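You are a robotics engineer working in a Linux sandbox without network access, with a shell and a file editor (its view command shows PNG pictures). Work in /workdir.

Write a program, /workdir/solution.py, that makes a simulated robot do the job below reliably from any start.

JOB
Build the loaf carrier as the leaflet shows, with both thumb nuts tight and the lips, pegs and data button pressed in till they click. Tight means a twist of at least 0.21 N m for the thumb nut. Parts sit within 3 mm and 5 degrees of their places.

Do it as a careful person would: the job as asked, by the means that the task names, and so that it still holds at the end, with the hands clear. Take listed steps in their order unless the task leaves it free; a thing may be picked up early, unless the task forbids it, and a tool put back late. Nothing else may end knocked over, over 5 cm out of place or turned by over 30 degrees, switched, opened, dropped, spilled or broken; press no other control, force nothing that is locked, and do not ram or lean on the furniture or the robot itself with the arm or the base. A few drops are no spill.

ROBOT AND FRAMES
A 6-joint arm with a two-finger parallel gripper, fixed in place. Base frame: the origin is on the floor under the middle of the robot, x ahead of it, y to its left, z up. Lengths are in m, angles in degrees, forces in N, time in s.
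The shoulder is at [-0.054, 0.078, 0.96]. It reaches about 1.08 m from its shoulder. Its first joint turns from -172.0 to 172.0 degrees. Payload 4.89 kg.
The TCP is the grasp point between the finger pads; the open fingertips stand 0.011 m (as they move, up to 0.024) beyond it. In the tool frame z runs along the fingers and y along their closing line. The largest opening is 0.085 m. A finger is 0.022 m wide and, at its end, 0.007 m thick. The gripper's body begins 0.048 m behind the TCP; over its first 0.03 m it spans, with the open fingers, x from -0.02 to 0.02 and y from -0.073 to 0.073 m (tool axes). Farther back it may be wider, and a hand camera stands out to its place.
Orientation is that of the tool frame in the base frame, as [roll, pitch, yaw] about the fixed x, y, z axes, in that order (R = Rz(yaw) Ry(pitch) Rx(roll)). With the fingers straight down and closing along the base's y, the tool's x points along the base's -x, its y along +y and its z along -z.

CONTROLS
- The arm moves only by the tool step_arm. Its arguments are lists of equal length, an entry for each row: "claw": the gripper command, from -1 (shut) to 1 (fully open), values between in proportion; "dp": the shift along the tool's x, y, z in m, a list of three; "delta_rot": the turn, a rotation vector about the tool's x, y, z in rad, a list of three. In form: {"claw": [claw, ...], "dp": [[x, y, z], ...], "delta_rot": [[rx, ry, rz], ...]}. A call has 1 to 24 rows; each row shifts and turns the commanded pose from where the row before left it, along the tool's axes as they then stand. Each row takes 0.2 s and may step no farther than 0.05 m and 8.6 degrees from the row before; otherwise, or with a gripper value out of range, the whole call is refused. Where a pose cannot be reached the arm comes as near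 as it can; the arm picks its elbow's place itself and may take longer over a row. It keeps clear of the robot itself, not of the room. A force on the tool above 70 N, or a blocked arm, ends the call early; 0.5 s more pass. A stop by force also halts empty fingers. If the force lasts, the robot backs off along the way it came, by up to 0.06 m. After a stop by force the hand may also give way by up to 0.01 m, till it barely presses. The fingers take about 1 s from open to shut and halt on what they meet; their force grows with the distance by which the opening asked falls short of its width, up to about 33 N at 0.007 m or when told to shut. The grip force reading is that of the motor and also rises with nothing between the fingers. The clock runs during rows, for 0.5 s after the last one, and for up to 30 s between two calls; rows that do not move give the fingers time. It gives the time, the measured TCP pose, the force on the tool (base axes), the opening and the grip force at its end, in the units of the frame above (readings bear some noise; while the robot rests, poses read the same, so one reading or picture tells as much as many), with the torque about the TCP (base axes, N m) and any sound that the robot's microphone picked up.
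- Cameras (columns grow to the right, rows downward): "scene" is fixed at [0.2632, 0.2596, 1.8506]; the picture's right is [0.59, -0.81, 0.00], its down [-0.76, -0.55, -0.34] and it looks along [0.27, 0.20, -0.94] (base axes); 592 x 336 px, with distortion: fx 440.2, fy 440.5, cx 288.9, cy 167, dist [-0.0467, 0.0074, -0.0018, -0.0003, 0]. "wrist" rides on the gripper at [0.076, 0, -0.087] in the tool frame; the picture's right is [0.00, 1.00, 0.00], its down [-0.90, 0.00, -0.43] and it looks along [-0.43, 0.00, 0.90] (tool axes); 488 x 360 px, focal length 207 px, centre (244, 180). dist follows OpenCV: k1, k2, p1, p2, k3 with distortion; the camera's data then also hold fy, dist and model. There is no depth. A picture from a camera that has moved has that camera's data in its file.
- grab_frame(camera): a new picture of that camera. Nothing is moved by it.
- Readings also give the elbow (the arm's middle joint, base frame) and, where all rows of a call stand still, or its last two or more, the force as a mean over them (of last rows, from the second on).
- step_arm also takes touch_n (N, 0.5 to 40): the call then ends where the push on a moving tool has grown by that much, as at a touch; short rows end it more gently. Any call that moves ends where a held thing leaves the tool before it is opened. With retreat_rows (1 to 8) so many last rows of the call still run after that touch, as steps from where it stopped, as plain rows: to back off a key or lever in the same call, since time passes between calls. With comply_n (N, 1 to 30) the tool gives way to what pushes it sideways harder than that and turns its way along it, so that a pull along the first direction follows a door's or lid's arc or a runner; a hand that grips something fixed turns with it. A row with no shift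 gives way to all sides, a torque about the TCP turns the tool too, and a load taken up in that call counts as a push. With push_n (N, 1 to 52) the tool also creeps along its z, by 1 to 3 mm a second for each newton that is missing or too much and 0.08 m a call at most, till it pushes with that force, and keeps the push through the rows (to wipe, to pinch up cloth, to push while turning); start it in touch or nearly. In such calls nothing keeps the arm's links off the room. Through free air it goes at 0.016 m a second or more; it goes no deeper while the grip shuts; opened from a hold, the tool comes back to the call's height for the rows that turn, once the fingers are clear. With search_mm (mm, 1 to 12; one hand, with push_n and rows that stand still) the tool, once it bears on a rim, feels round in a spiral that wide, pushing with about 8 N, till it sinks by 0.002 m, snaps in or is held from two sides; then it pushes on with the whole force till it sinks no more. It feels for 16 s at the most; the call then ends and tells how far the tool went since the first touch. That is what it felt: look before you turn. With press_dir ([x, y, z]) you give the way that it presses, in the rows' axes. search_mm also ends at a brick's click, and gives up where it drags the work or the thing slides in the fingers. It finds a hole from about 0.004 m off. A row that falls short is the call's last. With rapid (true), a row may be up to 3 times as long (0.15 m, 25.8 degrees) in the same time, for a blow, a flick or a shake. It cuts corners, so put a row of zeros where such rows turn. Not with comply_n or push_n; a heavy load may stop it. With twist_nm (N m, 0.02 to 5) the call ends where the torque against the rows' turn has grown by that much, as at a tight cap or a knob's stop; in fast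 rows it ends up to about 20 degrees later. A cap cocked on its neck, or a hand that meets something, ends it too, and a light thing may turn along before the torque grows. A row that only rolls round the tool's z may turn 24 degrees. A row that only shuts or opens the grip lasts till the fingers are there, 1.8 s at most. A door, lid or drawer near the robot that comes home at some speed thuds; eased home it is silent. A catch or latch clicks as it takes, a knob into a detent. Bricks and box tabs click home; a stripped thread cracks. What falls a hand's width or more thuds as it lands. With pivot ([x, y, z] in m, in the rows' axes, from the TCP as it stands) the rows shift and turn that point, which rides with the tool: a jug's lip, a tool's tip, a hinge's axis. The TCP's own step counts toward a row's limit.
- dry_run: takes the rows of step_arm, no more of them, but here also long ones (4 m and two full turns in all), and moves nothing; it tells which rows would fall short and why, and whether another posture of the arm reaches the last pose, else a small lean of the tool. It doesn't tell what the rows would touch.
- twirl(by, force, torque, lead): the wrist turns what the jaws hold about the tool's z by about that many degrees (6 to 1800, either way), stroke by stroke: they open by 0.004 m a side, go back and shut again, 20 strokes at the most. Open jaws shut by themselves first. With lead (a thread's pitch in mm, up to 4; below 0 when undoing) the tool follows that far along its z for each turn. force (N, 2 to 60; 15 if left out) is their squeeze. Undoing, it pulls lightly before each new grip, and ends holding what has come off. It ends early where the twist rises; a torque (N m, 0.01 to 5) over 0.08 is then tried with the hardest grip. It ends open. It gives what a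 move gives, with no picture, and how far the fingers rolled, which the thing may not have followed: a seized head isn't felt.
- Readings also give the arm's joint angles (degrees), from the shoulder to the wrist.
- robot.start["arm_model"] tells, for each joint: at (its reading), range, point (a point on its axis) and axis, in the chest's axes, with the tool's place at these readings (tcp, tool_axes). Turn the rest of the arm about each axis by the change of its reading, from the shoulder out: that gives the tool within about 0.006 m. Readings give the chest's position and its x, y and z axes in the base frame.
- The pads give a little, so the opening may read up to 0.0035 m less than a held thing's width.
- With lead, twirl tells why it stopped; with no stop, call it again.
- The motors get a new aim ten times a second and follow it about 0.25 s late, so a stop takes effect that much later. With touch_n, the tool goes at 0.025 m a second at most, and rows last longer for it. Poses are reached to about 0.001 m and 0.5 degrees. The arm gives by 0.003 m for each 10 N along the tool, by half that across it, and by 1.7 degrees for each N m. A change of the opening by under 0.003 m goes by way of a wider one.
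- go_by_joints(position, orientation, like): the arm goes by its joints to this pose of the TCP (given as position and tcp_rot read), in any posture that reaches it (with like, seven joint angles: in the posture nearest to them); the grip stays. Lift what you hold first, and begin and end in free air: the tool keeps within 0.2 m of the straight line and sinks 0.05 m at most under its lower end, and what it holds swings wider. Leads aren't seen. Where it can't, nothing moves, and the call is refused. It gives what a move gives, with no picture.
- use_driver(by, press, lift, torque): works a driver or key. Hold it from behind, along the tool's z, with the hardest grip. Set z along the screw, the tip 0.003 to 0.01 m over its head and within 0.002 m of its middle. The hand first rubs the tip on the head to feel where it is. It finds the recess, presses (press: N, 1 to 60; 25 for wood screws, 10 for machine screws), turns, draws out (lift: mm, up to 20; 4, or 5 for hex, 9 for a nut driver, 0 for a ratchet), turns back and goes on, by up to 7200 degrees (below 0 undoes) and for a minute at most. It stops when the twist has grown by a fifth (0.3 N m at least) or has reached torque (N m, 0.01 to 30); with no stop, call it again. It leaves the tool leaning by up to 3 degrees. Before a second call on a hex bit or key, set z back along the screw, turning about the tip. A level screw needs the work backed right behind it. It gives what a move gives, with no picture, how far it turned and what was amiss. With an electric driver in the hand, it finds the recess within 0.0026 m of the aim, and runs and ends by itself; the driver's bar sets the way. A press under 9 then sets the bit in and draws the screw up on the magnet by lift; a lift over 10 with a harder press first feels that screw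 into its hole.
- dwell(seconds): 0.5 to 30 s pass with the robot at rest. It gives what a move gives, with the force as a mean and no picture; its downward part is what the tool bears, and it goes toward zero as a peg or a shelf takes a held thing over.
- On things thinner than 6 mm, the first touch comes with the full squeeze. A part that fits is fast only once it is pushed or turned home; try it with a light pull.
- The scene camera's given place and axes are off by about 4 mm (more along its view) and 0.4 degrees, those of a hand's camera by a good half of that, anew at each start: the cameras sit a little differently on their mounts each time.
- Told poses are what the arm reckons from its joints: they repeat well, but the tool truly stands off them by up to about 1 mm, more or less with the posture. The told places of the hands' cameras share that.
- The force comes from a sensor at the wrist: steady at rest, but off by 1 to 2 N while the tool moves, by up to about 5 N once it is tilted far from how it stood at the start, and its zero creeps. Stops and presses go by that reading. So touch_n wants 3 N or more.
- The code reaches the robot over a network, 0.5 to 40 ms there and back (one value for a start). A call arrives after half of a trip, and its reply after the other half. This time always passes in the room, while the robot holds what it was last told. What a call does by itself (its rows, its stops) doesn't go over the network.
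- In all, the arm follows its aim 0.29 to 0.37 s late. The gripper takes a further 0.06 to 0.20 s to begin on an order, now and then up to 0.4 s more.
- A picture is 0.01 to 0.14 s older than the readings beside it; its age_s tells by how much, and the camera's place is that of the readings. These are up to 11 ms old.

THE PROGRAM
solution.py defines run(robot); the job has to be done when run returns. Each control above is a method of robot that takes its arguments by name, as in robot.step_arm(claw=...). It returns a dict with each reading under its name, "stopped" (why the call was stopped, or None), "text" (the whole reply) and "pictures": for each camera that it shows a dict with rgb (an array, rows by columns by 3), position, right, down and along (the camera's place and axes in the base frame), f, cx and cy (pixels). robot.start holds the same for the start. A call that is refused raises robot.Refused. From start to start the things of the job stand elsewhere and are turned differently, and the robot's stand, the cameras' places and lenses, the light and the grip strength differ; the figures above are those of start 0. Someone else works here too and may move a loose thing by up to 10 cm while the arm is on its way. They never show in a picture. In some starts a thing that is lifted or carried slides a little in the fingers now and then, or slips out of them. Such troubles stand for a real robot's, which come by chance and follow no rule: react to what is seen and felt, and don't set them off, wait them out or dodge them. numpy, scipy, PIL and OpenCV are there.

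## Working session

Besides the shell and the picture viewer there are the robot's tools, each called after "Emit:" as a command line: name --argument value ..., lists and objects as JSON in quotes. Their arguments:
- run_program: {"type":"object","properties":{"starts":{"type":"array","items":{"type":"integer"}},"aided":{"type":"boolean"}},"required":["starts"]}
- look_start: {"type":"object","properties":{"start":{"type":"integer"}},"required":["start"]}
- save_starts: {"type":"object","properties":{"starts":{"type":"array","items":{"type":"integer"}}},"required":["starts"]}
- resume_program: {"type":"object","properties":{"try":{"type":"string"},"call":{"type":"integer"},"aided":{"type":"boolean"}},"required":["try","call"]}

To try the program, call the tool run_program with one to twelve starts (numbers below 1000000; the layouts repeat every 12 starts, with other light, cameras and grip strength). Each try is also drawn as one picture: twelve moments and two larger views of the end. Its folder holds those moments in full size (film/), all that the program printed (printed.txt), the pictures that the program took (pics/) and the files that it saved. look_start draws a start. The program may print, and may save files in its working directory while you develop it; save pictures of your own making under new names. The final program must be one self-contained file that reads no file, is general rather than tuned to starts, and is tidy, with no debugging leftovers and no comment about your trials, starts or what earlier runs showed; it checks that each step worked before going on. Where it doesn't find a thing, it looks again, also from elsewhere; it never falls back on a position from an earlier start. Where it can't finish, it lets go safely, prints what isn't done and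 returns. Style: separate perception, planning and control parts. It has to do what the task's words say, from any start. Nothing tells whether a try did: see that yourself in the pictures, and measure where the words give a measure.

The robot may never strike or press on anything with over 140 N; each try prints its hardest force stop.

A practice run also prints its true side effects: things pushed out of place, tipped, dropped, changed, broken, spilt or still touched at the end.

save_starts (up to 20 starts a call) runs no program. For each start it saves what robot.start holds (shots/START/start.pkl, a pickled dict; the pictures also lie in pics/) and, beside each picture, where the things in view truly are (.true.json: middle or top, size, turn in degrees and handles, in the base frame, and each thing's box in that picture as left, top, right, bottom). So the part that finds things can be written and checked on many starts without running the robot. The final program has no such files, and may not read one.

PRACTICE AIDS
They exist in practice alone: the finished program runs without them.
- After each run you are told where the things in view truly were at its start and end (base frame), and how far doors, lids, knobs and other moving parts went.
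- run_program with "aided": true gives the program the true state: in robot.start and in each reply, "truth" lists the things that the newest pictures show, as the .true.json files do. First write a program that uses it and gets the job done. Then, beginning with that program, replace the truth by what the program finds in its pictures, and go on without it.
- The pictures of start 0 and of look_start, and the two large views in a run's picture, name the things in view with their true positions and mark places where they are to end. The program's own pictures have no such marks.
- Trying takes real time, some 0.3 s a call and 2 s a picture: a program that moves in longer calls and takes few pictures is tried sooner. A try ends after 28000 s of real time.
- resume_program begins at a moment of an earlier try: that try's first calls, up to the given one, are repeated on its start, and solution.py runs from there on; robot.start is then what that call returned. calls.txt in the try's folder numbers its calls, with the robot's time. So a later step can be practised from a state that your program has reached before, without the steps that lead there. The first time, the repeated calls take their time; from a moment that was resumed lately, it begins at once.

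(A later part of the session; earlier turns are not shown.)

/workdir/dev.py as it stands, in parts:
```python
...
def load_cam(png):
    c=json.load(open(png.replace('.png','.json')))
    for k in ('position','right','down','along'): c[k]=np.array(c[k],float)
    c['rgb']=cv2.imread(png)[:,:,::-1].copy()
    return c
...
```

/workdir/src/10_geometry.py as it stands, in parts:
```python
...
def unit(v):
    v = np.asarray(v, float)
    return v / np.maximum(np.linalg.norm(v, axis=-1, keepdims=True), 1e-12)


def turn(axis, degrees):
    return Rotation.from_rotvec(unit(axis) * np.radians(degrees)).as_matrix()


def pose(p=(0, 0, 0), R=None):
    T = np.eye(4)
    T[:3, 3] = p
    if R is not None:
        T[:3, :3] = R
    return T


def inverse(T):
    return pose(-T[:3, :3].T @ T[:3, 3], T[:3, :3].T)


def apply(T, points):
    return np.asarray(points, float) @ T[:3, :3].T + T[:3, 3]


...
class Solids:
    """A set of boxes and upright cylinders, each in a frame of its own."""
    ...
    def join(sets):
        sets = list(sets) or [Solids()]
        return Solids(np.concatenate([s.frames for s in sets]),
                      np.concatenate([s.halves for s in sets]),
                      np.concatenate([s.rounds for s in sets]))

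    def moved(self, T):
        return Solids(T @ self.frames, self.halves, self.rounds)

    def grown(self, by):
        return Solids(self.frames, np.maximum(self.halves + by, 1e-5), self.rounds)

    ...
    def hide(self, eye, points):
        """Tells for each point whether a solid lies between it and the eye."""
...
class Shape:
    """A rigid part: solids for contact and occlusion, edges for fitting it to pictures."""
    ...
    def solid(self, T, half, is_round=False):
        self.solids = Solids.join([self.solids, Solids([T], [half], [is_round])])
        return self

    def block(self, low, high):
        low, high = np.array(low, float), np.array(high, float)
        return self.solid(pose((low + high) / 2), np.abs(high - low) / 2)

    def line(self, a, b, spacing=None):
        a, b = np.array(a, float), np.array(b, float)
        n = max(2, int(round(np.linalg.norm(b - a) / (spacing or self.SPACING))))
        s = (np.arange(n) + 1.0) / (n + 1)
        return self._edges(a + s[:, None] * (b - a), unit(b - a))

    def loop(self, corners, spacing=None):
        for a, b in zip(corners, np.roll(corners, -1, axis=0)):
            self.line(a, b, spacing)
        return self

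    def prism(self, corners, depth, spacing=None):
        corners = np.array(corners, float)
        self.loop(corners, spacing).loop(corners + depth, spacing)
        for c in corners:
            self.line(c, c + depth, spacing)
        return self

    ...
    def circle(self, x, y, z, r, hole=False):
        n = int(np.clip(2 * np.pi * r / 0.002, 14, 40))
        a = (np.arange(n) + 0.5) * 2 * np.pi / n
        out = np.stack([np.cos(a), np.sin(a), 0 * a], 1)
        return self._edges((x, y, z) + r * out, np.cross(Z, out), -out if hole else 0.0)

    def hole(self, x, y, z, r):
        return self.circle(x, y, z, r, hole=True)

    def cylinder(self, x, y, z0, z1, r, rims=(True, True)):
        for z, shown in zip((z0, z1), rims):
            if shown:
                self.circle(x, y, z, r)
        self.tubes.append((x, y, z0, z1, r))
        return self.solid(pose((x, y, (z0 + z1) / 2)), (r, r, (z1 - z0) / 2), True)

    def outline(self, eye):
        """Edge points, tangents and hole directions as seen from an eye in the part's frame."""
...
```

View /workdir/v/a.png

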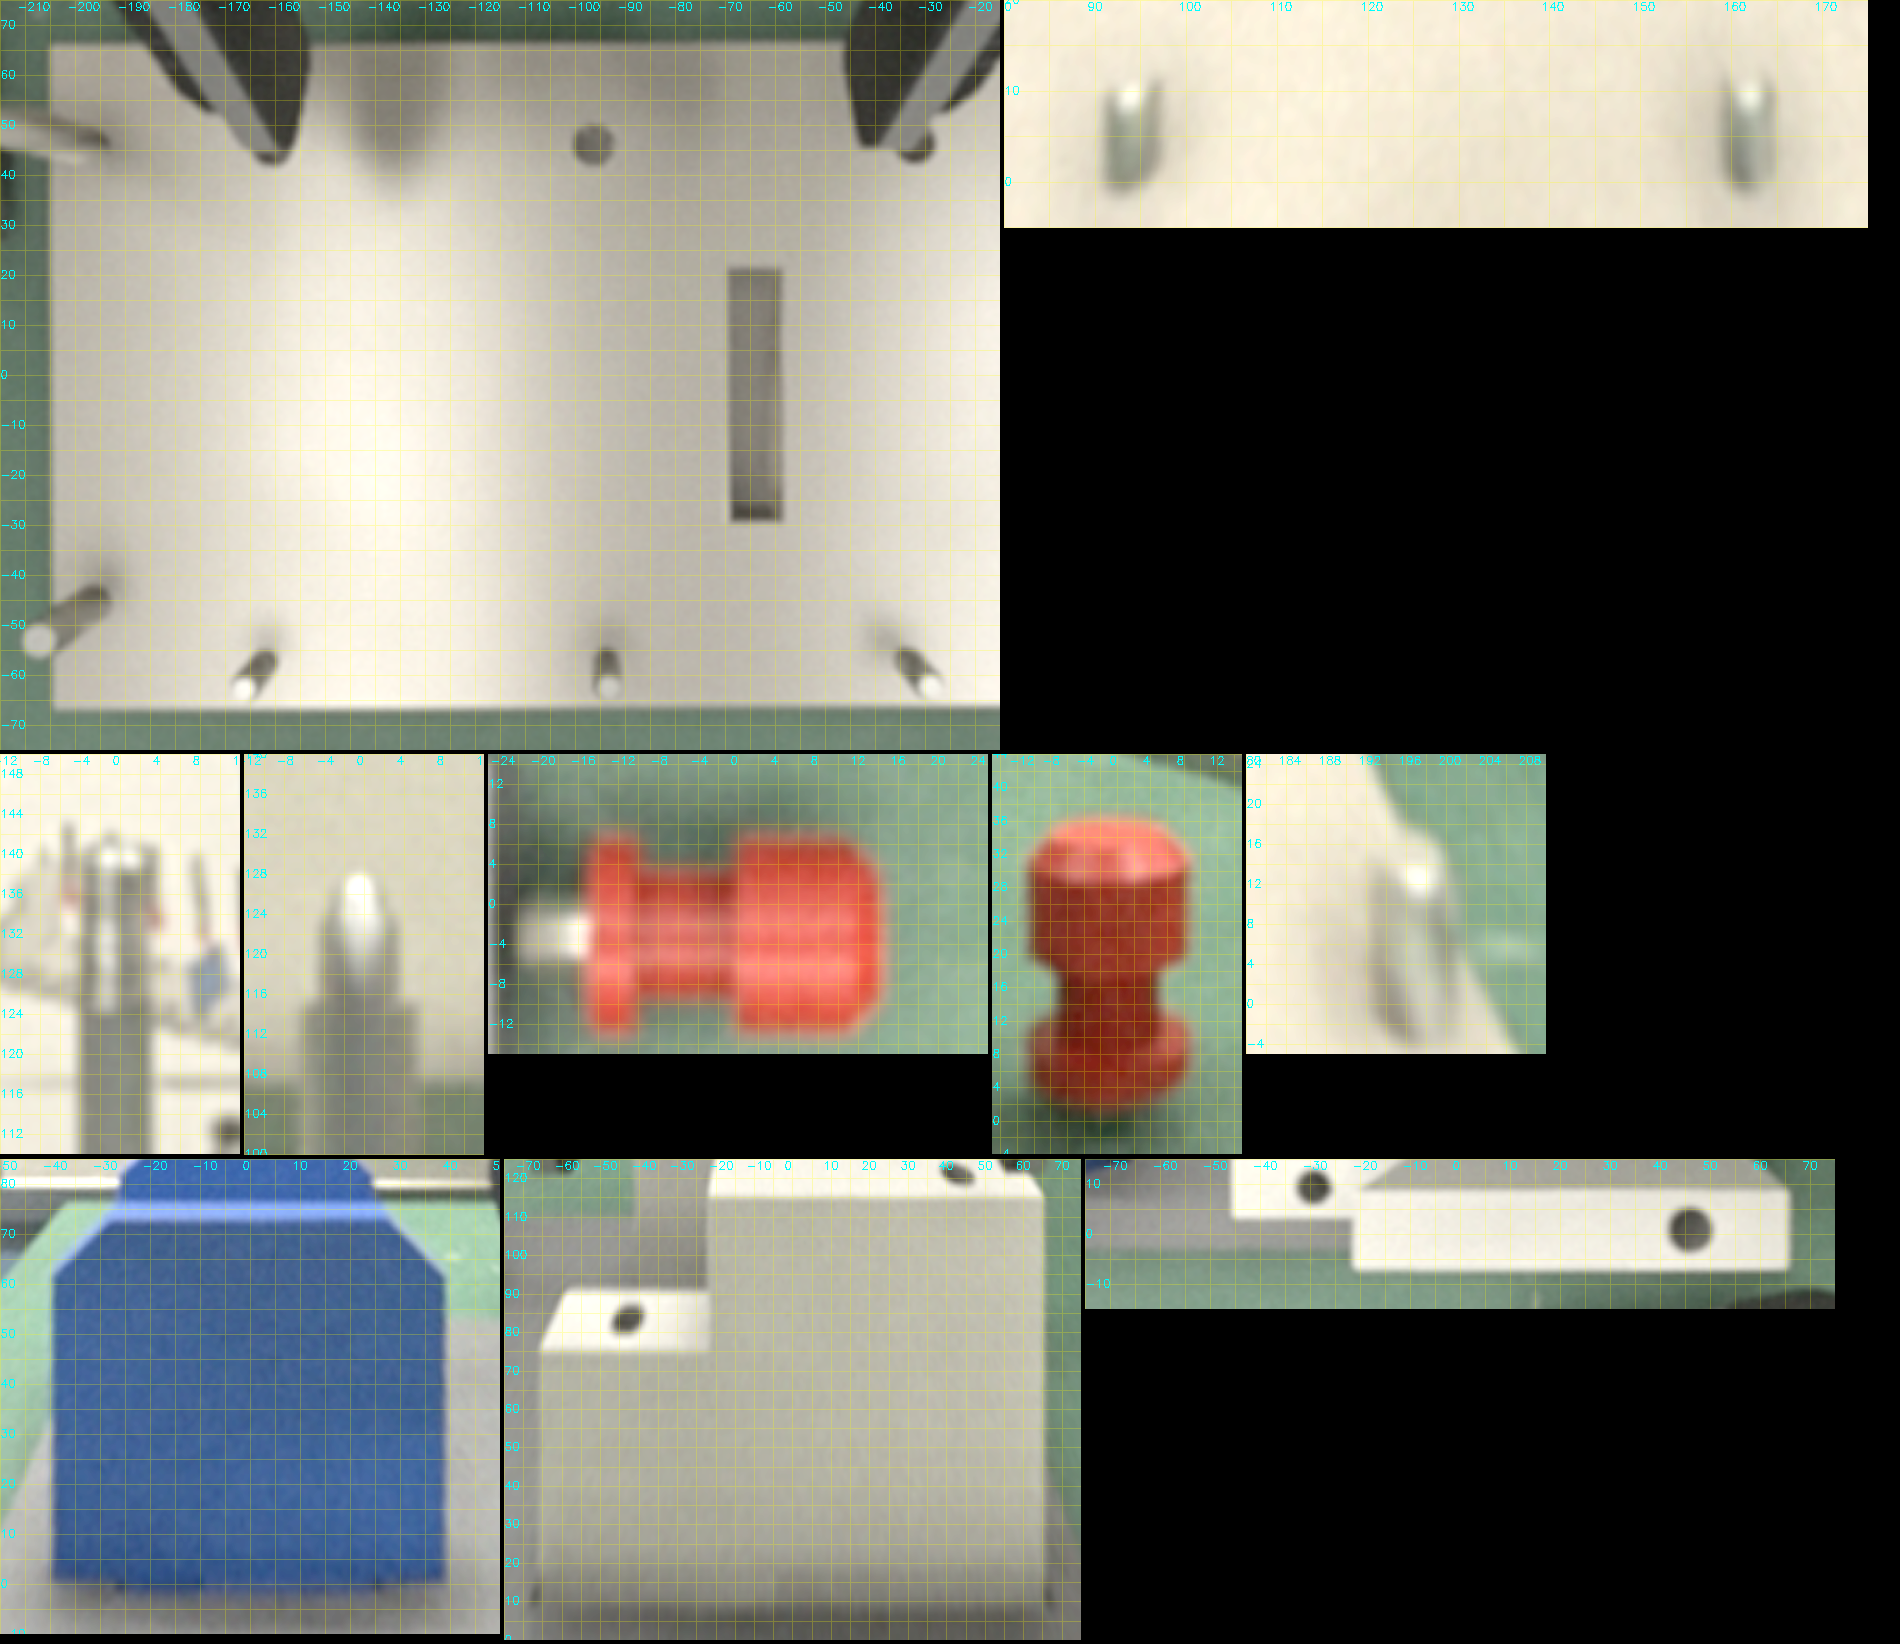

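```bash
cd /workdir && cat > src/20_parts.py <<'EOF'
# ======================================================================
# Parts: their shapes and their places on the carrier floor
# ======================================================================
# The floor's frame lies in the middle of its top face, x toward the fence, z up.

BENCH_Z = 0.74
PLATE = 0.016                       # thickness of the floor and of the racks
FENCE_X, LIP_X, SLOT_X, DOWEL_X = 0.046, -0.057, -0.004, -0.044
END_Y, SLOT_Y, LIP_Y, PIN_Y = 0.196, 0.064, 0.128, 0.034
ROD_YS = (0.16, 0.096, 0.032, -0.032, -0.096, -0.16)
RAIL_Z, RAIL_TOP, TIE_TOP = 0.116, 0.124, 0.141
PIN_HEIGHT, DOWEL_HEIGHT, TIP_LENGTH = 0.011, 0.016, 0.011
NUT_BOSS, NUT_HEIGHT = 0.005, 0.019


def floor_shape():
    s = Shape().box((-0.066, -0.204, -PLATE), (0.066, 0.204, 0), 0.006)
    for y in ROD_YS:
        s.hole(FENCE_X, y, 0, 0.0042)
    for side in (-1, 1):
        s.loop([(SLOT_X + a * 0.0254, side * SLOT_Y + b * 0.0054, 0)
                for a, b in ((-1, -1), (1, -1), (1, 1), (-1, 1))])
        s.cylinder(FENCE_X, side * END_Y, 0, TIE_TOP, 0.004, rims=(False, True))
        s.cylinder(DOWEL_X, side * END_Y, 0, DOWEL_HEIGHT, 0.003, rims=(False, True))
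        for y in (-LIP_Y, 0, LIP_Y):
            s.cylinder(LIP_X, y + side * PIN_Y, 0, PIN_HEIGHT, 0.0025, rims=(False, False))
    return s


def lip_shape():
    s = Shape().box((-0.007, -0.048, 0), (0.007, 0.048, 0.016))
    for y, z in itertools.product((-PIN_Y, PIN_Y), (0, 0.016)):
        s.hole(0, y, z, 0.0027)
    return s


def divider_shape():
    half = [(0.025, -0.011), (0.025, 0), (0.04, 0), (0.04, 0.062), (0.028, 0.074)]
    corners = half + [(-x, z) for x, z in reversed(half)]
    s = Shape().prism([(x, -0.005, z) for x, z in corners], (0, 0.01, 0))
    s.block((-0.04, -0.005, 0), (0.04, 0.005, 0.062))
    s.block((-0.028, -0.005, -0.0), (0.028, 0.005, 0.074))
    s.block((-0.025, -0.005, -0.011), (0.025, 0.005, 0.001))
    for side in (-1, 1):
        s.solid(pose((side * 0.028, 0, 0.062), turn(Y, 45)), (0.00848, 0.005, 0.00848))
    return s


def end_plate_shape():
    corners = [(-0.066, 0), (0.066, 0), (0.066, 0.116), (-0.022, 0.116), (-0.022, 0.076),
               (-0.066, 0.076)]
    s = Shape().prism([(x, -0.008, z) for x, z in corners], (0, 0.016, 0))
    s.block((-0.066, -0.008, 0), (0.066, 0.008, 0.076))
    s.block((-0.022, -0.008, 0), (0.066, 0.008, 0.116))
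    for z in (0, 0.116):
        s.hole(FENCE_X, 0, z, 0.0044)
    for z in (0, 0.076):
        s.hole(DOWEL_X, 0, z, 0.0034)
    return s


def rod_shape():
    s = Shape().cylinder(0, 0, 0, RAIL_Z, 0.006)
    s.cylinder(0, 0, RAIL_Z - 0.001, RAIL_Z + 0.006, 0.004, rims=(False, False))
    s.cylinder(0, 0, -0.006, 0.001, 0.004, rims=(False, False))
    for z in (-TIP_LENGTH, RAIL_Z + TIP_LENGTH):
        s.circle(0, 0, z, 0.0022)
    return s.solid(pose((0, 0, RAIL_Z / 2)), (0.0022, 0.0022, RAIL_Z / 2 + TIP_LENGTH), True)


def rail_shape():
    s = Shape().box((-0.02, -0.204, 0), (0.02, 0.204, 0.008), 0.006)
    holes = [(y, 0.0044) for y in ROD_YS + (-END_Y, END_Y)]
    for y, r in holes + [(-SLOT_Y, 0.0033), (SLOT_Y, 0.0033), (0, 0.0053)]:
        s.hole(0, y, 0.008, r)
    return s


def nut_shape():
    s = Shape().cylinder(0, 0, NUT_BOSS, NUT_HEIGHT, 0.016)
    s.cylinder(0, 0, 0, NUT_BOSS + 0.001, 0.009, rims=(True, False))
    return s.hole(0, 0, NUT_HEIGHT, 0.0042).hole(0, 0, 0, 0.004)


def peg_shape():
    s = Shape().cylinder(0, 0, -0.007, 0.001, 0.003, rims=(True, False))
    s.cylinder(0, 0, 0, 0.005, 0.01).cylinder(0, 0, 0.004, 0.016, 0.0065, rims=(False, False))
    s.cylinder(0, 0, 0.015, 0.026, 0.01).circle(0, 0, 0.029, 0.008)
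    return s.solid(pose((0, 0, 0.027)), (0.008, 0.008, 0.002), True)


def button_shape():
    s = Shape().cylinder(0, 0, -0.007, 0.001, 0.005, rims=(True, False))
    return s.cylinder(0, 0, 0, 0.015, 0.012)


def plate_rack_shape():
    return Shape().box((-0.152, -0.076, -PLATE), (0.152, 0.076, 0), 0.006)


PARKING_HOLES = {'peg': ((-0.034, -0.058), (-0.034, 0.058)), 'button': ((-0.034, 0),)}


def rod_rack_shape():
    s = Shape().box((-0.13, -0.082, -PLATE), (0.13, 0.082, 0), 0.006)
    for kind, r in (('peg', 0.0045), ('button', 0.006)):
        for x, y in PARKING_HOLES[kind]:
            s.hole(x, y, 0, r)
    return s


def rest_shape():
    s = Shape().block((-0.006, -0.125, -0.012), (0.006, 0.125, -0.004))
    for y in (-0.12, 0.12):
        s.box((-0.034, y - 0.006, -0.012), (0.034, y + 0.006, 0))
    return s


def leaflet_shape():
    """The leaflet leans back on a stand; the frame lies in the middle of its lower edge."""
    lean = turn(Y, 30)
    s = Shape().loop([lean @ (0, y, z) for y, z in
                      ((-0.21, 0), (0.21, 0), (0.21, 0.297), (-0.21, 0.297))], 0.01)
    s.solid(pose(lean @ (0.003, 0, 0.1485), lean), (0.003, 0.21, 0.1485))
    return s.block((0.008, -0.21, 0), (0.16, 0.21, 0.005))


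SHAPES = {'floor': floor_shape(), 'lip': lip_shape(), 'divider': divider_shape(),
          'end plate': end_plate_shape(), 'rod': rod_shape(), 'rail': rail_shape(),
          'nut': nut_shape(), 'peg': peg_shape(), 'button': button_shape(),
          'plate rack': plate_rack_shape(), 'rod rack': rod_rack_shape(),
          'rest': rest_shape(), 'leaflet': leaflet_shape()}

PLACES = {'lip': [(LIP_X, y, 0) for y in (LIP_Y, 0, -LIP_Y)],
          'divider': [(SLOT_X, y, 0) for y in (SLOT_Y, -SLOT_Y)],
          'end plate': [(0, y, 0) for y in (END_Y, -END_Y)],
          'rod': [(FENCE_X, y, 0) for y in ROD_YS],
          'rail': [(FENCE_X, 0, RAIL_Z)],
          'nut': [(FENCE_X, y, RAIL_TOP) for y in (END_Y, -END_Y)],
          'button': [(FENCE_X, 0, RAIL_TOP)],
          'peg': [(FENCE_X, y, RAIL_TOP) for y in (SLOT_Y, -SLOT_Y)]}


# ---- the hand, in the tool frame --------------------------------------

FULL_OPENING = 0.085


def fingertip_z(opening):
    """How far the fingertips stand beyond the TCP; the linkage swings them on an arc."""
    return 0.011 + np.sqrt(0.0575 ** 2 - (opening / 2 - 0.0057) ** 2) - 0.044


def _bar(shape, a, b, half_x, half_thickness):
    """A flat link between two (y, z) points."""
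    a, b = np.array((0, *a)), np.array((0, *b))
    along = unit(b - a)
    shape.solid(pose((a + b) / 2, np.stack([X, np.cross(along, X), along], 1)),
                (half_x, half_thickness, np.linalg.norm(b - a) / 2))


@lru_cache(maxsize=64)
def finger_solids(opening):
    s, tip, y = Shape(), fingertip_z(opening), opening / 2
    shut = 1 - opening / FULL_OPENING
    crank = (0.063 - 0.005 * shut ** 2, -0.088 + 0.024 * shut)
    for k in (-1, 1):
        s.block((-0.011, k * y, tip - 0.0375), (0.011, k * (y + 0.0075), tip))
        s.block((-0.008, k * (y + 0.004), tip - 0.045), (0.008, k * (y + 0.0135), tip - 0.007))
        s.block((-0.014, k * (y + 0.002), tip - 0.055), (0.014, k * (y + 0.031), tip - 0.04))
        _bar(s, (k * 0.013, -0.077), (k * (y + 0.008), tip - 0.044), 0.02, 0.007)
        _bar(s, (k * crank[0], crank[1] - 0.004), (k * (y + 0.025), tip - 0.045), 0.014, 0.007)
        _bar(s, (k * 0.03, -0.083), (k * crank[0], crank[1]), 0.014, 0.008)
    return s.solids


def palm_solids():
    s = Shape().solid(pose((0, 0, -0.125)), (0.038, 0.038, 0.03), True)
    s.block((-0.031, -0.042, -0.1), (0.031, 0.042, -0.07))
    s.block((-0.02, -0.028, -0.075), (0.02, 0.028, -0.047))
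    return s.solids


def camera_solids():
    R = turn(Y, -25.5)
    s = Shape().solid(pose((0.0825, 0, -0.1), R), (0.015, 0.022, 0.015))
    return s.solid(pose((0.058, 0, -0.114), R), (0.025, 0.012, 0.005)).solids


PALM, CAMERA_BODY = palm_solids(), camera_solids()


def pads_shape(opening):
    """The edges of the finger pads that the hand's camera sees sharply."""
    s, tip = Shape(), fingertip_z(opening)
    for k in (-1, 1):
        y, outer = k * opening / 2, k * (opening / 2 + 0.0066)
        s.line((0.011, y, tip), (-0.011, y, tip), 0.0015)
        s.line((0.011, y, tip), (0.011, outer, tip), 0.001)
        s.line((-0.011, y, tip), (-0.011, y, tip - 0.03), 0.0015)
        s.line((0.011, outer, tip), (0.011, outer, tip - 0.007), 0.001)
    return s


EOF
cat > src/30_fit.py <<'EOF'
# ======================================================================
# Perception, part 1: pictures and the fitting of shapes to them
# ======================================================================

class Thing:
    """A thing in the room. While it is held, `grip` is its pose in the tool frame."""

    def __init__(self, kind, T, state='loose', shape=None):
        self.kind, self.T, self.state = kind, T, state
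        self.shape = shape or SHAPES[kind]
        self.grip = None
        self.place = None           # its place on the floor, once it is mounted
        self.support = 0.0          # share of its visible edges that the last fit found

    @property
    def p(self):
        return self.T[:3, 3]

    @property
    def middle(self):
        points = self.shape.points
        return apply(self.T, (points.min(axis=0) + points.max(axis=0)) / 2)

    def pose_in(self, view):
        return self.T if self.grip is None else view.tool @ self.grip

    def solids(self, view=None):
        return self.shape.solids.moved(self.T if view is None else self.pose_in(view))


class Mount:
    """How the hand's camera truly sits, relative to its told pose."""

    def __init__(self):
        self.error = np.eye(4)


class View:
    """One picture of the hand's camera with the tool's pose and opening."""

    def __init__(self, picture, tool, opening, mount):
        axes = np.stack([picture[k] for k in ('right', 'down', 'along')], 1)
        self.told = pose(picture['position'], Rotation.from_matrix(axes).as_matrix())
        self.tool, self.opening, self.mount = tool, round(float(opening), 4), mount
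        self.f, self.centre = picture['f'], np.array([picture['cx'], picture['cy']]) - PIXEL_ORIGIN
        self.rgb = np.ascontiguousarray(picture['rgb'][:, :, :3])
        self.size = np.array(self.rgb.shape[1::-1])
        self._slopes = self._hand = self.colours = None

    @property
    def camera(self):
        return self.told @ self.mount.error

    @property
    def eye(self):
        return self.camera[:3, 3]

    def project(self, points):
        """Pixel coordinates and depth."""
        q = apply(inverse(self.camera), points)
        depth = np.maximum(q[..., 2], 1e-3)
        return self.centre + self.f * q[..., :2] / depth[..., None], q[..., 2]

    def rays(self, pixels):
        xy = (np.asarray(pixels, float) - self.centre) / self.f
        return np.concatenate([xy, np.ones_like(xy[..., :1])], -1) @ self.camera[:3, :3].T

    def on_level(self, pixels, z):
        d = self.rays(pixels)
        return self.eye + d * ((z - self.eye[2]) / np.minimum(d[..., 2], -1e-3))[..., None]

    def inside(self, pixels, depth, border=4):
        return (depth > 0.02) & ((pixels > border) & (pixels < self.size - 1 - border)).all(axis=-1)

    def hand(self):
        """The hand's solids in the base frame."""
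        return Solids.join([finger_solids(self.opening), PALM]).moved(self.tool)

    def hand_mask(self):
        """The pixels that the hand covers, with a rim."""
        if self._hand is None:
            self._hand = self.cover(self.hand().grown(0.002))
        return self._hand

    def cover(self, solids):
        """The pixels that some solids cover."""
        mask = np.zeros(self.rgb.shape[:2], np.uint8)
        a = np.arange(12) * np.pi / 6
        ring = np.stack([np.cos(a), np.sin(a)], 1)
        drum = np.array([(x, y, z) for x, y in ring for z in (-1, 1)])
        cube = np.array(list(itertools.product((-1, 1), repeat=3)))
        for T, half, is_round in zip(solids.frames, solids.halves, solids.rounds):
            pixels, depth = self.project(apply(T, half * (drum if is_round else cube)))
            if (depth > 0.004).sum() >= 3:
                hull = cv2.convexHull(np.round(pixels[depth > 0.004].clip(-9000, 9000) * 4)
                                      .astype(np.int32))
                cv2.fillConvexPoly(mask, hull, 1, shift=2)
        return mask > 0

    def slopes(self, pixels, normals):
        """The colour's slope across and along edges with the given normals."""
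        if self._slopes is None:
            image = self.rgb.astype(np.float32)
            self._slopes = [ndimage.gaussian_filter(image, (0.8, 0.8, 0), order=order)
                            for order in ((0, 1, 0), (1, 0, 0))]
        gx, gy = (sample(g, pixels, cv2.INTER_CUBIC) for g in self._slopes)
        nx, ny = normals[..., :1], normals[..., 1:]
        return gx * nx + gy * ny, gy * nx - gx * ny

    def forget(self):
        self._slopes = None


PIXEL_ORIGIN = 0.5


def sample(image, pixels, method=cv2.INTER_LINEAR):
    shape = pixels.shape[:-1]
    flat = pixels.reshape(-1, 2).astype(np.float32)
    count = len(flat)
    flat = np.concatenate([flat, np.zeros((-count % 256 or (0 if count else 256), 2), np.float32)])
    out = cv2.remap(image, flat.reshape(-1, 256, 2), None, method)
    return out.reshape((-1,) + image.shape[2:])[:count].reshape(shape + image.shape[2:])


class Edges:
    """The edge points of one thing that one view should show."""

    def __init__(self, thing, view, others):
        self.thing, self.view = thing, view
        T, eye = thing.pose_in(view), view.eye
        local, tangents, inward = thing.shape.outline(apply(inverse(T), eye))
        points = apply(T, local)
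        pixels, depth = view.project(points)
        keep = np.flatnonzero(view.inside(pixels, depth))
        if len(keep):
            nearer = points[keep] + 0.0012 * unit(eye - points[keep])
            blockers = [thing.solids(view).grown(-0.0002)]
            blockers += [o.solids(view).grown(0.0003) for o in others if o is not thing]
            if thing.kind != 'pads':
                blockers.append(view.hand().grown(0.0012))
            keep = keep[~Solids.join(blockers).hide(eye, nearer)]
        points, pixels = points[keep], pixels[keep]
        along = view.project(points + 1e-4 * tangents[keep] @ T[:3, :3].T)[0] - pixels
        self.normals = unit(along)[:, ::-1] * (1, -1)
        into = view.project(points + 1e-4 * inward[keep] @ T[:3, :3].T)[0] - pixels
        self.dark_side = np.sign((into * self.normals).sum(axis=1)) * inward[keep].any(axis=1)
        self.local = local[keep]
        self.weight = self._distinctness(pixels)

    def _distinctness(self, pixels):
        """Edges with a parallel one close beside them blur together and count little."""
        weight = np.ones(len(pixels))
        if len(pixels) > 1:
            i, j = cKDTree(pixels).query_pairs(5.0, output_type='ndarray').T
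            across = np.abs(((pixels[i] - pixels[j]) * self.normals[i]).sum(axis=1))
            parallel = np.abs((self.normals[i] * self.normals[j]).sum(axis=1)) > 0.97
            close = parallel & (across > 0.5) & (across < 2.8)
            close &= (self.dark_side[i] == 0) | (self.dark_side[j] == 0)
            weight[i[close]] = weight[j[close]] = 0.15
        return weight

    def __len__(self):
        return len(self.local)

    def strength(self, pixels):
        """Edge strength at pixels (..., point, 2), zero where the edge runs another way."""
        across, along = self.view.slopes(pixels, self.normals)
        size = np.sqrt((across ** 2).mean(axis=-1))
        wrong = self.dark_side * across.mean(axis=-1) > 0
        return np.where(wrong | (np.sqrt((along ** 2).mean(axis=-1)) > 0.9 * size), 0, size)

    def match(self, radius):
        """Looks along each normal for the picture's edge."""
        pixels = self.view.project(apply(self.thing.pose_in(self.view), self.local))[0]
        steps = np.arange(-radius - 0.5, radius + 0.51, 0.5)
        s = self.strength(pixels + steps[:, None, None] * self.normals)
        peak = (s[1:-1] >= s[:-2]) & (s[1:-1] > s[2:]) & (s[1:-1] > 1.5)
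        merit = peak * np.sqrt(s[1:-1]) * np.exp(-(steps[1:-1, None] / radius) ** 2)
        k, n = merit.argmax(axis=0) + 1, np.arange(len(self))
        a, b, c = s[k - 1, n], s[k, n], s[k + 1, n]
        offset = steps[k] + 0.25 * np.clip((a - c) / np.minimum(a - 2 * b + c, -1e-6), -1, 1)
        self.target = pixels + offset[:, None] * self.normals
        self.found = merit.max(axis=0) > 0
        self.trust = self.found * self.weight * np.minimum(b / 8, 1) ** 2
        self.offset = offset

    def equations(self):
        """Residuals (pixels) and their slopes by the thing's pose and by the camera's."""
        view, T = self.view, self.thing.pose_in(self.view)
        points = apply(T, self.local)
        q = apply(inverse(view.camera), points)
        xy = q[:, :2] / q[:, 2:]
        residual = ((view.centre + view.f * xy - self.target) * self.normals).sum(axis=1)
        d = np.column_stack([self.normals, -(self.normals * xy).sum(axis=1)]) * view.f / q[:, 2:]
        d_local = d @ view.camera[:3, :3].T @ T[:3, :3]
        return (residual, np.hstack([d_local, np.cross(self.local, d_local)]),
                -np.hstack([d, np.cross(q, d)]))


def nudged(T, step):
    return T @ pose(step[:3], Rotation.from_rotvec(step[3:]).as_matrix())


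def difference(T0, T):
    D = inverse(T0) @ T
    return np.r_[D[:3, 3], Rotation.from_matrix(D[:3, :3]).as_rotvec()]


def freedom(shift, angle, axes=None, pivot=(0, 0, 0)):
    """Prior information on a pose: how far (m, degrees) it may move along and about
    some axes through a pivot, both given in the thing's own frame."""
    sigma = np.r_[np.broadcast_to(shift, 3), np.radians(np.broadcast_to(angle, 3))]
    A = np.eye(3) if axes is None else np.asarray(axes).T
    to_axes = np.block([[A, -A @ np.cross(np.eye(3), pivot)], [np.zeros((3, 3)), A]])
    scaled = to_axes / np.maximum(sigma, 1e-6)[:, None]
    return scaled.T @ scaled


def on_bench(thing, shift=0.02, spin=20.0, rise=0.0, tilt=0.0):
    """Prior for a thing that can slide and spin on a level surface."""
    return freedom((shift, shift, rise), (tilt, tilt, spin), axes=thing.T[:3, :3].T,
                   pivot=apply(inverse(thing.T), thing.middle))


EDGE_NOISE = 0.8        # pixels; generous, as neighbouring points err alike


def fit(priors, views, others=(), radii=(5, 3, 2, 1.5), mount=None, riders=None):
    """Moves the things in `priors` till their edges lie on those in the views.
    With `mount` the camera's seat is fitted too. Sets each thing's `support` and `seen`."""
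    things = list(priors)
    slot = {t: slice(6 * i, 6 * i + 6) for i, t in enumerate(things)}
    n = 6 * len(things) + 6
    seat = slice(n - 6, n)
    state = lambda t: t.T if t.grip is None else t.grip
    first = {t: state(t) for t in things}
    everything = list(dict.fromkeys([*others, *things]))
    for round_, radius in enumerate(radii):
        if round_ % 2 == 0:
            edges = [Edges(t, v, everything) for v in views for t in things
                     if t.kind != 'pads' or t.view is v]
            edges = [e for e in edges if len(e)]
        for e in edges:
            e.match(radius)
        for _ in range(3):
            H, g = np.zeros((n, n)), np.zeros(n)
            for t in things:
                H[slot[t], slot[t]] = priors[t]
                g[slot[t]] = priors[t] @ difference(first[t], state(t))
            H[seat, seat] = freedom(0.003, 0.4) if mount else np.eye(6)
            if mount:
                g[seat] = H[seat, seat] @ difference(np.eye(4), mount.error)
            for e in edges:
                residual, by_thing, by_camera = e.equations()
                w = e.trust / (1 + (residual / (0.3 * radius)) ** 2) / EDGE_NOISE ** 2
                J = np.hstack([by_thing, by_camera * bool(mount)])
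                index = np.r_[slot[e.thing], seat]
                H[np.ix_(index, index)] += J.T @ (w[:, None] * J)
                g[index] += J.T @ (w * residual)
            step = -np.linalg.solve(H, g)
            for t in things:
                if t.grip is None:
                    t.T = nudged(t.T, step[slot[t]])
                else:
                    t.grip = nudged(t.grip, step[slot[t]])
            if mount:
                mount.error = nudged(mount.error, step[seat])
    spread = np.linalg.inv(H)
    for t in things:
        own = [e for e in edges if e.thing is t]
        t.seen = sum(e.weight.sum() for e in own)
        hits = sum((e.weight * e.found * (np.abs(e.equations()[0]) < 0.9)).sum() for e in own)
        t.support = hits / max(t.seen, 1.0)
        t.spread = spread[slot[t], slot[t]]
    return edges


EOF
cat > build.sh <<'EOF'
#!/bin/sh
cd /workdir
cat src/[0-8]*.py > core.py
cat src/[0-8]*.py ${1:-src/90_run.py} > solution.py
EOF
chmod +x build.sh; cat src/[0-8]*.py > core.py
cat > dv.py <<'EOF'
from core import *
import core, json, glob
from dev import load_cam, sheet
CIT=pose((0.0756,0,-0.0866),np.stack([(0,1,0),unit((-0.9029,0,-0.4299)),unit((-0.4299,0,0.9029))],1))
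def load_views(pat,mount,opening=0.0853):
    out=[]
    for f in (sorted(glob.glob(pat)) if isinstance(pat,str) else pat):
        v=View(load_cam(f),None,opening,mount); v.tool=v.told@inverse(CIT); v.name=f; out.append(v)
    return out
def overlay(view,things,others=(),scale=3,box=None,gam=0.8,hand=False):
    im=cv2.resize(view.rgb[:,:,::-1],None,fx=scale,fy=scale,interpolation=cv2.INTER_CUBIC); im=(255*(im/255.)**gam).astype(np.uint8)
    allp=[]
    for t in things:
        e=Edges(t,view,list(others)+list(things))
        if not len(e): continue
        e.match(1.5); px=view.project(apply(t.pose_in(view),e.local))[0]; allp.append(px)
        for p,ok,w in zip(px,e.found&(np.abs(e.offset)<0.9),e.weight):
            cv2.circle(im,tuple(np.round(((p+0.5)*scale-0.5)*8).astype(int)),8,((0,255,0) if w>0.5 else (255,255,0)) if ok else (255,0,255),-1,cv2.LINE_AA,3)
    if hand:
        m=cv2.resize(view.hand_mask().astype(np.uint8),None,fx=scale,fy=scale,interpolation=cv2.INTER_NEAREST); cv2.drawContours(im,cv2.findContours(m,cv2.RETR_LIST,cv2.CHAIN_APPROX_SIMPLE)[0],-1,(0,255,255),1)
    if box=='auto':
        if not allp: return im[:20,:20]
        p=np.vstack(allp); box=(max(0,int(p[:,0].min())-12),max(0,int(p[:,1].min())-12),int(p[:,0].max())+12,int(p[:,1].max())+12)
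    if box: im=im[box[1]*scale:box[3]*scale,box[0]*scale:box[2]*scale]
    return im
def pack(ims,W=1900,out='v/a.png'):
    rows=[];cur=[];w=0
    for im in list(ims)+[None]:
        if cur and (im is None or w+im.shape[1]>W):
            h=max(i.shape[0] for i in cur); r=np.zeros((h+4,W,3),np.uint8);x=0
            for i in cur: r[:i.shape[0],x:x+i.shape[1]]=i[:,:W];x+=i.shape[1]+4
            rows.append(r);cur=[];w=0
        if im is not None: cur.append(im);w+=im.shape[1]+4
    cv2.imwrite(out,np.vstack(rows))
def show(t):
    T=t.T if t.grip is None else t.grip
    return '%s %s %s sup %.2f n %d'%(t.kind,(T[:3,3]*1000).round(1),Rotation.from_matrix(T[:3,:3]).as_euler('xyz',True).round(2),t.support,getattr(t,'seen',0))
def mshow(m): d=difference(np.eye(4),m.error); return 'mount %s %s'%((d[:3]*1000).round(2),np.degrees(d[3:]).round(3))
RAIL={0:(0.455,0.425),1:(0.555,0.375),2:(0.455,0.425),3:(0.505,0.375),4:(0.555,0.375),5:(0.455,0.425),6:(0.555,0.425),7:(0.455,0.375),8:(0.455,0.475),9:(0.405,0.125),10:(0.405,0.425),11:(0.405,0.425)}
FLOOR={0:(.656,.44,1),1:(.752,.403,1),2:(.65,.425,0),3:(.714,.358,1),4:(.75,.375,0),5:(.654,.462,-1),6:(.75,.406,1),7:(.65,.375,0),8:(.634,.498,2),9:(.581,.12,0),10:(.628,.431,4),11:(.636,.37,0)}
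def true_world(s):
    rx,ry=RAIL[s%12];fx,fy,fa=FLOOR[s%12];o=np.array([rx,ry,0])
    W=[Thing('floor',pose((fx,fy,0.756),turn(Z,fa))),Thing('rail',pose(o+(0,0,0.752)))]
    W+=[Thing('divider',pose(o+(0.035,y,0.756))) for y in (0.305,0.385)]+[Thing('end plate',pose(o+(0.205,y,0.744))) for y in (0.305,0.385)]
    W+=[Thing('rod',pose(o+(x,y,0.756))) for x in (0.16,0.22) for y in (-0.287,-0.345,-0.403)]
    W+=[Thing('plate rack',pose(o+(0.132,0.343,0.756))),Thing('rod rack',pose(o+(0.112,-0.35,0.756))),Thing('rest',pose(o+(0,0,0.752)))]
    return W
EOF
cat > t1.py <<'EOF'
from dv import *
import pickle,time
for s in (0,3,7):
    st=pickle.load(open(f'shots/{s}/start.pkl','rb')); m=st['arm_model']; p=st['pictures']['wrist']
    T=pose(st['position'],np.array(st['chest axes']).T@np.array(m['tool_axes']).T); v=View(p,T,0.085,Mount()); print((inverse(T)@v.told).round(4)[:3].tolist())
for s in range(12):
  for po in (0.5,0.0):
    core.PIXEL_ORIGIN=po
    m=Mount(); V=load_views(f'runs/005_start{s}/pics/*_wrist.png',m)[1:]
    W=true_world(s); t0=time.time()
    pr={t:on_bench(t,rise=0.002,tilt=0.2) for t in W[:6]}
    fit(pr,V,W,mount=m,radii=(5,3,2,2,1.5,1.5))
    print(s,po,mshow(m),show(W[0]),show(W[1]),'%.1fs'%(time.time()-t0))
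    if s>1: break
EOF
python3 t1.py
```

```text
[[0.0009, -0.9023, -0.4312, 0.0756], [1.0, 0.0011, -0.0002, -0.0003], [0.0006, -0.4312, 0.9023, -0.0865]]
[[-0.0005, -0.9027, -0.4302, 0.076], [1.0, -0.0006, -0.0001, 0.0005], [-0.0002, -0.4302, 0.9027, -0.0863]]
[[0.0003, -0.9032, -0.4293, 0.0764], [1.0, -0.0, 0.0006, -0.0001], [-0.0006, -0.4293, 0.9032, -0.0862]]
0 0.5 mount [ 2.76 -1.05 -1.66] [-0.019  0.29   0.024] floor [656.5 439.2 756.1] [ 0.   -0.28  0.72] sup 0.88 n 4319 rail [455.5 424.4 751.1] [ 0.06 -0.16  0.  ] sup 0.97 n 1997 1.1s
0 0.0 mount [ 3.85 -0.42 -1.91] [-0.104  0.335 -0.019] floor [656.4 439.9 756.3] [ 0.01 -0.32  0.77] sup 0.88 n 4274 rail [455.3 425.  751.1] [ 0.09 -0.16  0.05] sup 0.96 n 1998 1.1s
1 0.5 mount [ 0.39 -1.66  0.57] [ 0.021  0.075 -0.001] floor [751.6 402.8 757.2] [-0.03 -0.09  0.63] sup 0.89 n 3802 rail [554.2 375.3 752.2] [-0.06 -0.52  0.02] sup 0.98 n 2364 1.1s
1 0.0 mount [ 1.79 -0.99  0.37] [-0.064  0.114 -0.058] floor [751.5 403.8 757.3] [ 0.01 -0.11  0.71] sup 0.88 n 3758 rail [554.  376.2 752.2] [-0.03 -0.52  0.09] sup 0.98 n 2343 1.1s
2 0.5 mount [ 2.9   0.29 -1.85] [-0.084  0.095  0.087] floor [649.  424.4 758.1] [ 0.04 -0.17  0.03] sup 0.88 n 4191 rail [454.4 424.2 753. ] [ 0.11 -0.16 -0.01] sup 0.98 n 1952 1.0s
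3 0.5 mount [-1.13  0.98 -2.38] [ 0.13   0.181 -0.069] floor [712.5 357.9 758.3] [-0.02 -0.1   1.42] sup 0.86 n 3931 rail [504.3 374.5 753.6] [ 0.05 -0.4   0.04] sup 0.94 n 2209 1.1s
4 0.5 mount [ 4.12 -2.06 -2.01] [ 0.033  0.251 -0.22 ] floor [746.4 377.2 756.7] [ 0.1  -0.31  0.36] sup 0.79 n 4031 rail [551.8 376.1 751.7] [-0.14 -0.16  0.2 ] sup 0.86 n 2386 1.1s
5 0.5 mount [-0.08  0.14 -0.76] [-0.072  0.107  0.071] floor [653.  460.8 757.5] [-0.11 -0.06 -0.82] sup 0.90 n 4197 rail [454.1 424.3 752.5] [-0.06 -0.12 -0.03] sup 0.98 n 1968 1.0s
6 0.5 mount [-0.76  0.62  2.21] [ 0.117  0.062 -0.08 ] floor [748.8 405.  757.1] [-0.03 -0.05  1.  ] sup 0.86 n 3666 rail [553.8 424.3 752.2] [-0.02 -0.51 -0.03] sup 0.98 n 2308 1.1s
7 0.5 mount [-1.72 -1.88  1.4 ] [-0.268  0.017  0.01 ] floor [649.2 374.2 757.1] [ 0.03 -0.   -0.07] sup 0.89 n 4138 rail [454.4 374.4 752.1] [ 0.04 -0.15 -0.09] sup 0.99 n 1951 1.1s
8 0.5 mount [ 1.73  0.52 -3.87] [ 0.043 -0.132 -0.142] floor [632.6 497.7 758. ] [ 0.02 -0.11  1.53] sup 0.84 n 3871 rail [453.6 474.2 753.2] [-0.02 -0.09  0.04] sup 0.93 n 1954 1.0s
9 0.5 mount [-2.15 -2.59 -4.09] [-0.198  0.187  0.196] floor [580.8 116.4 757.6] [ 0.21 -0.24 -0.13] sup 0.81 n 4770 rail [404.4 122.9 753.1] [ 0.15 -0.03 -0.34] sup 0.86 n 1245 1.0s
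10 0.5 mount [-1.37  0.16  0.33] [ 0.234 -0.14  -0.29 ] floor [627.6 431.7 756.8] [ 0.09 -0.2   4.18] sup 0.86 n 4365 rail [404.9 425.3 751.7] [ 0.1   0.09 -0.04] sup 0.97 n 1792 1.0s
11 0.5 mount [-0.61 -3.83 -1.35] [0.16  0.062 0.106] floor [633.8 370.6 757.4] [-0.12 -0.25 -0.29] sup 0.85 n 4205 rail [403.5 425.4 751.9] [-0.01  0.09  0.  ] sup 0.97 n 1805 1.0s
```

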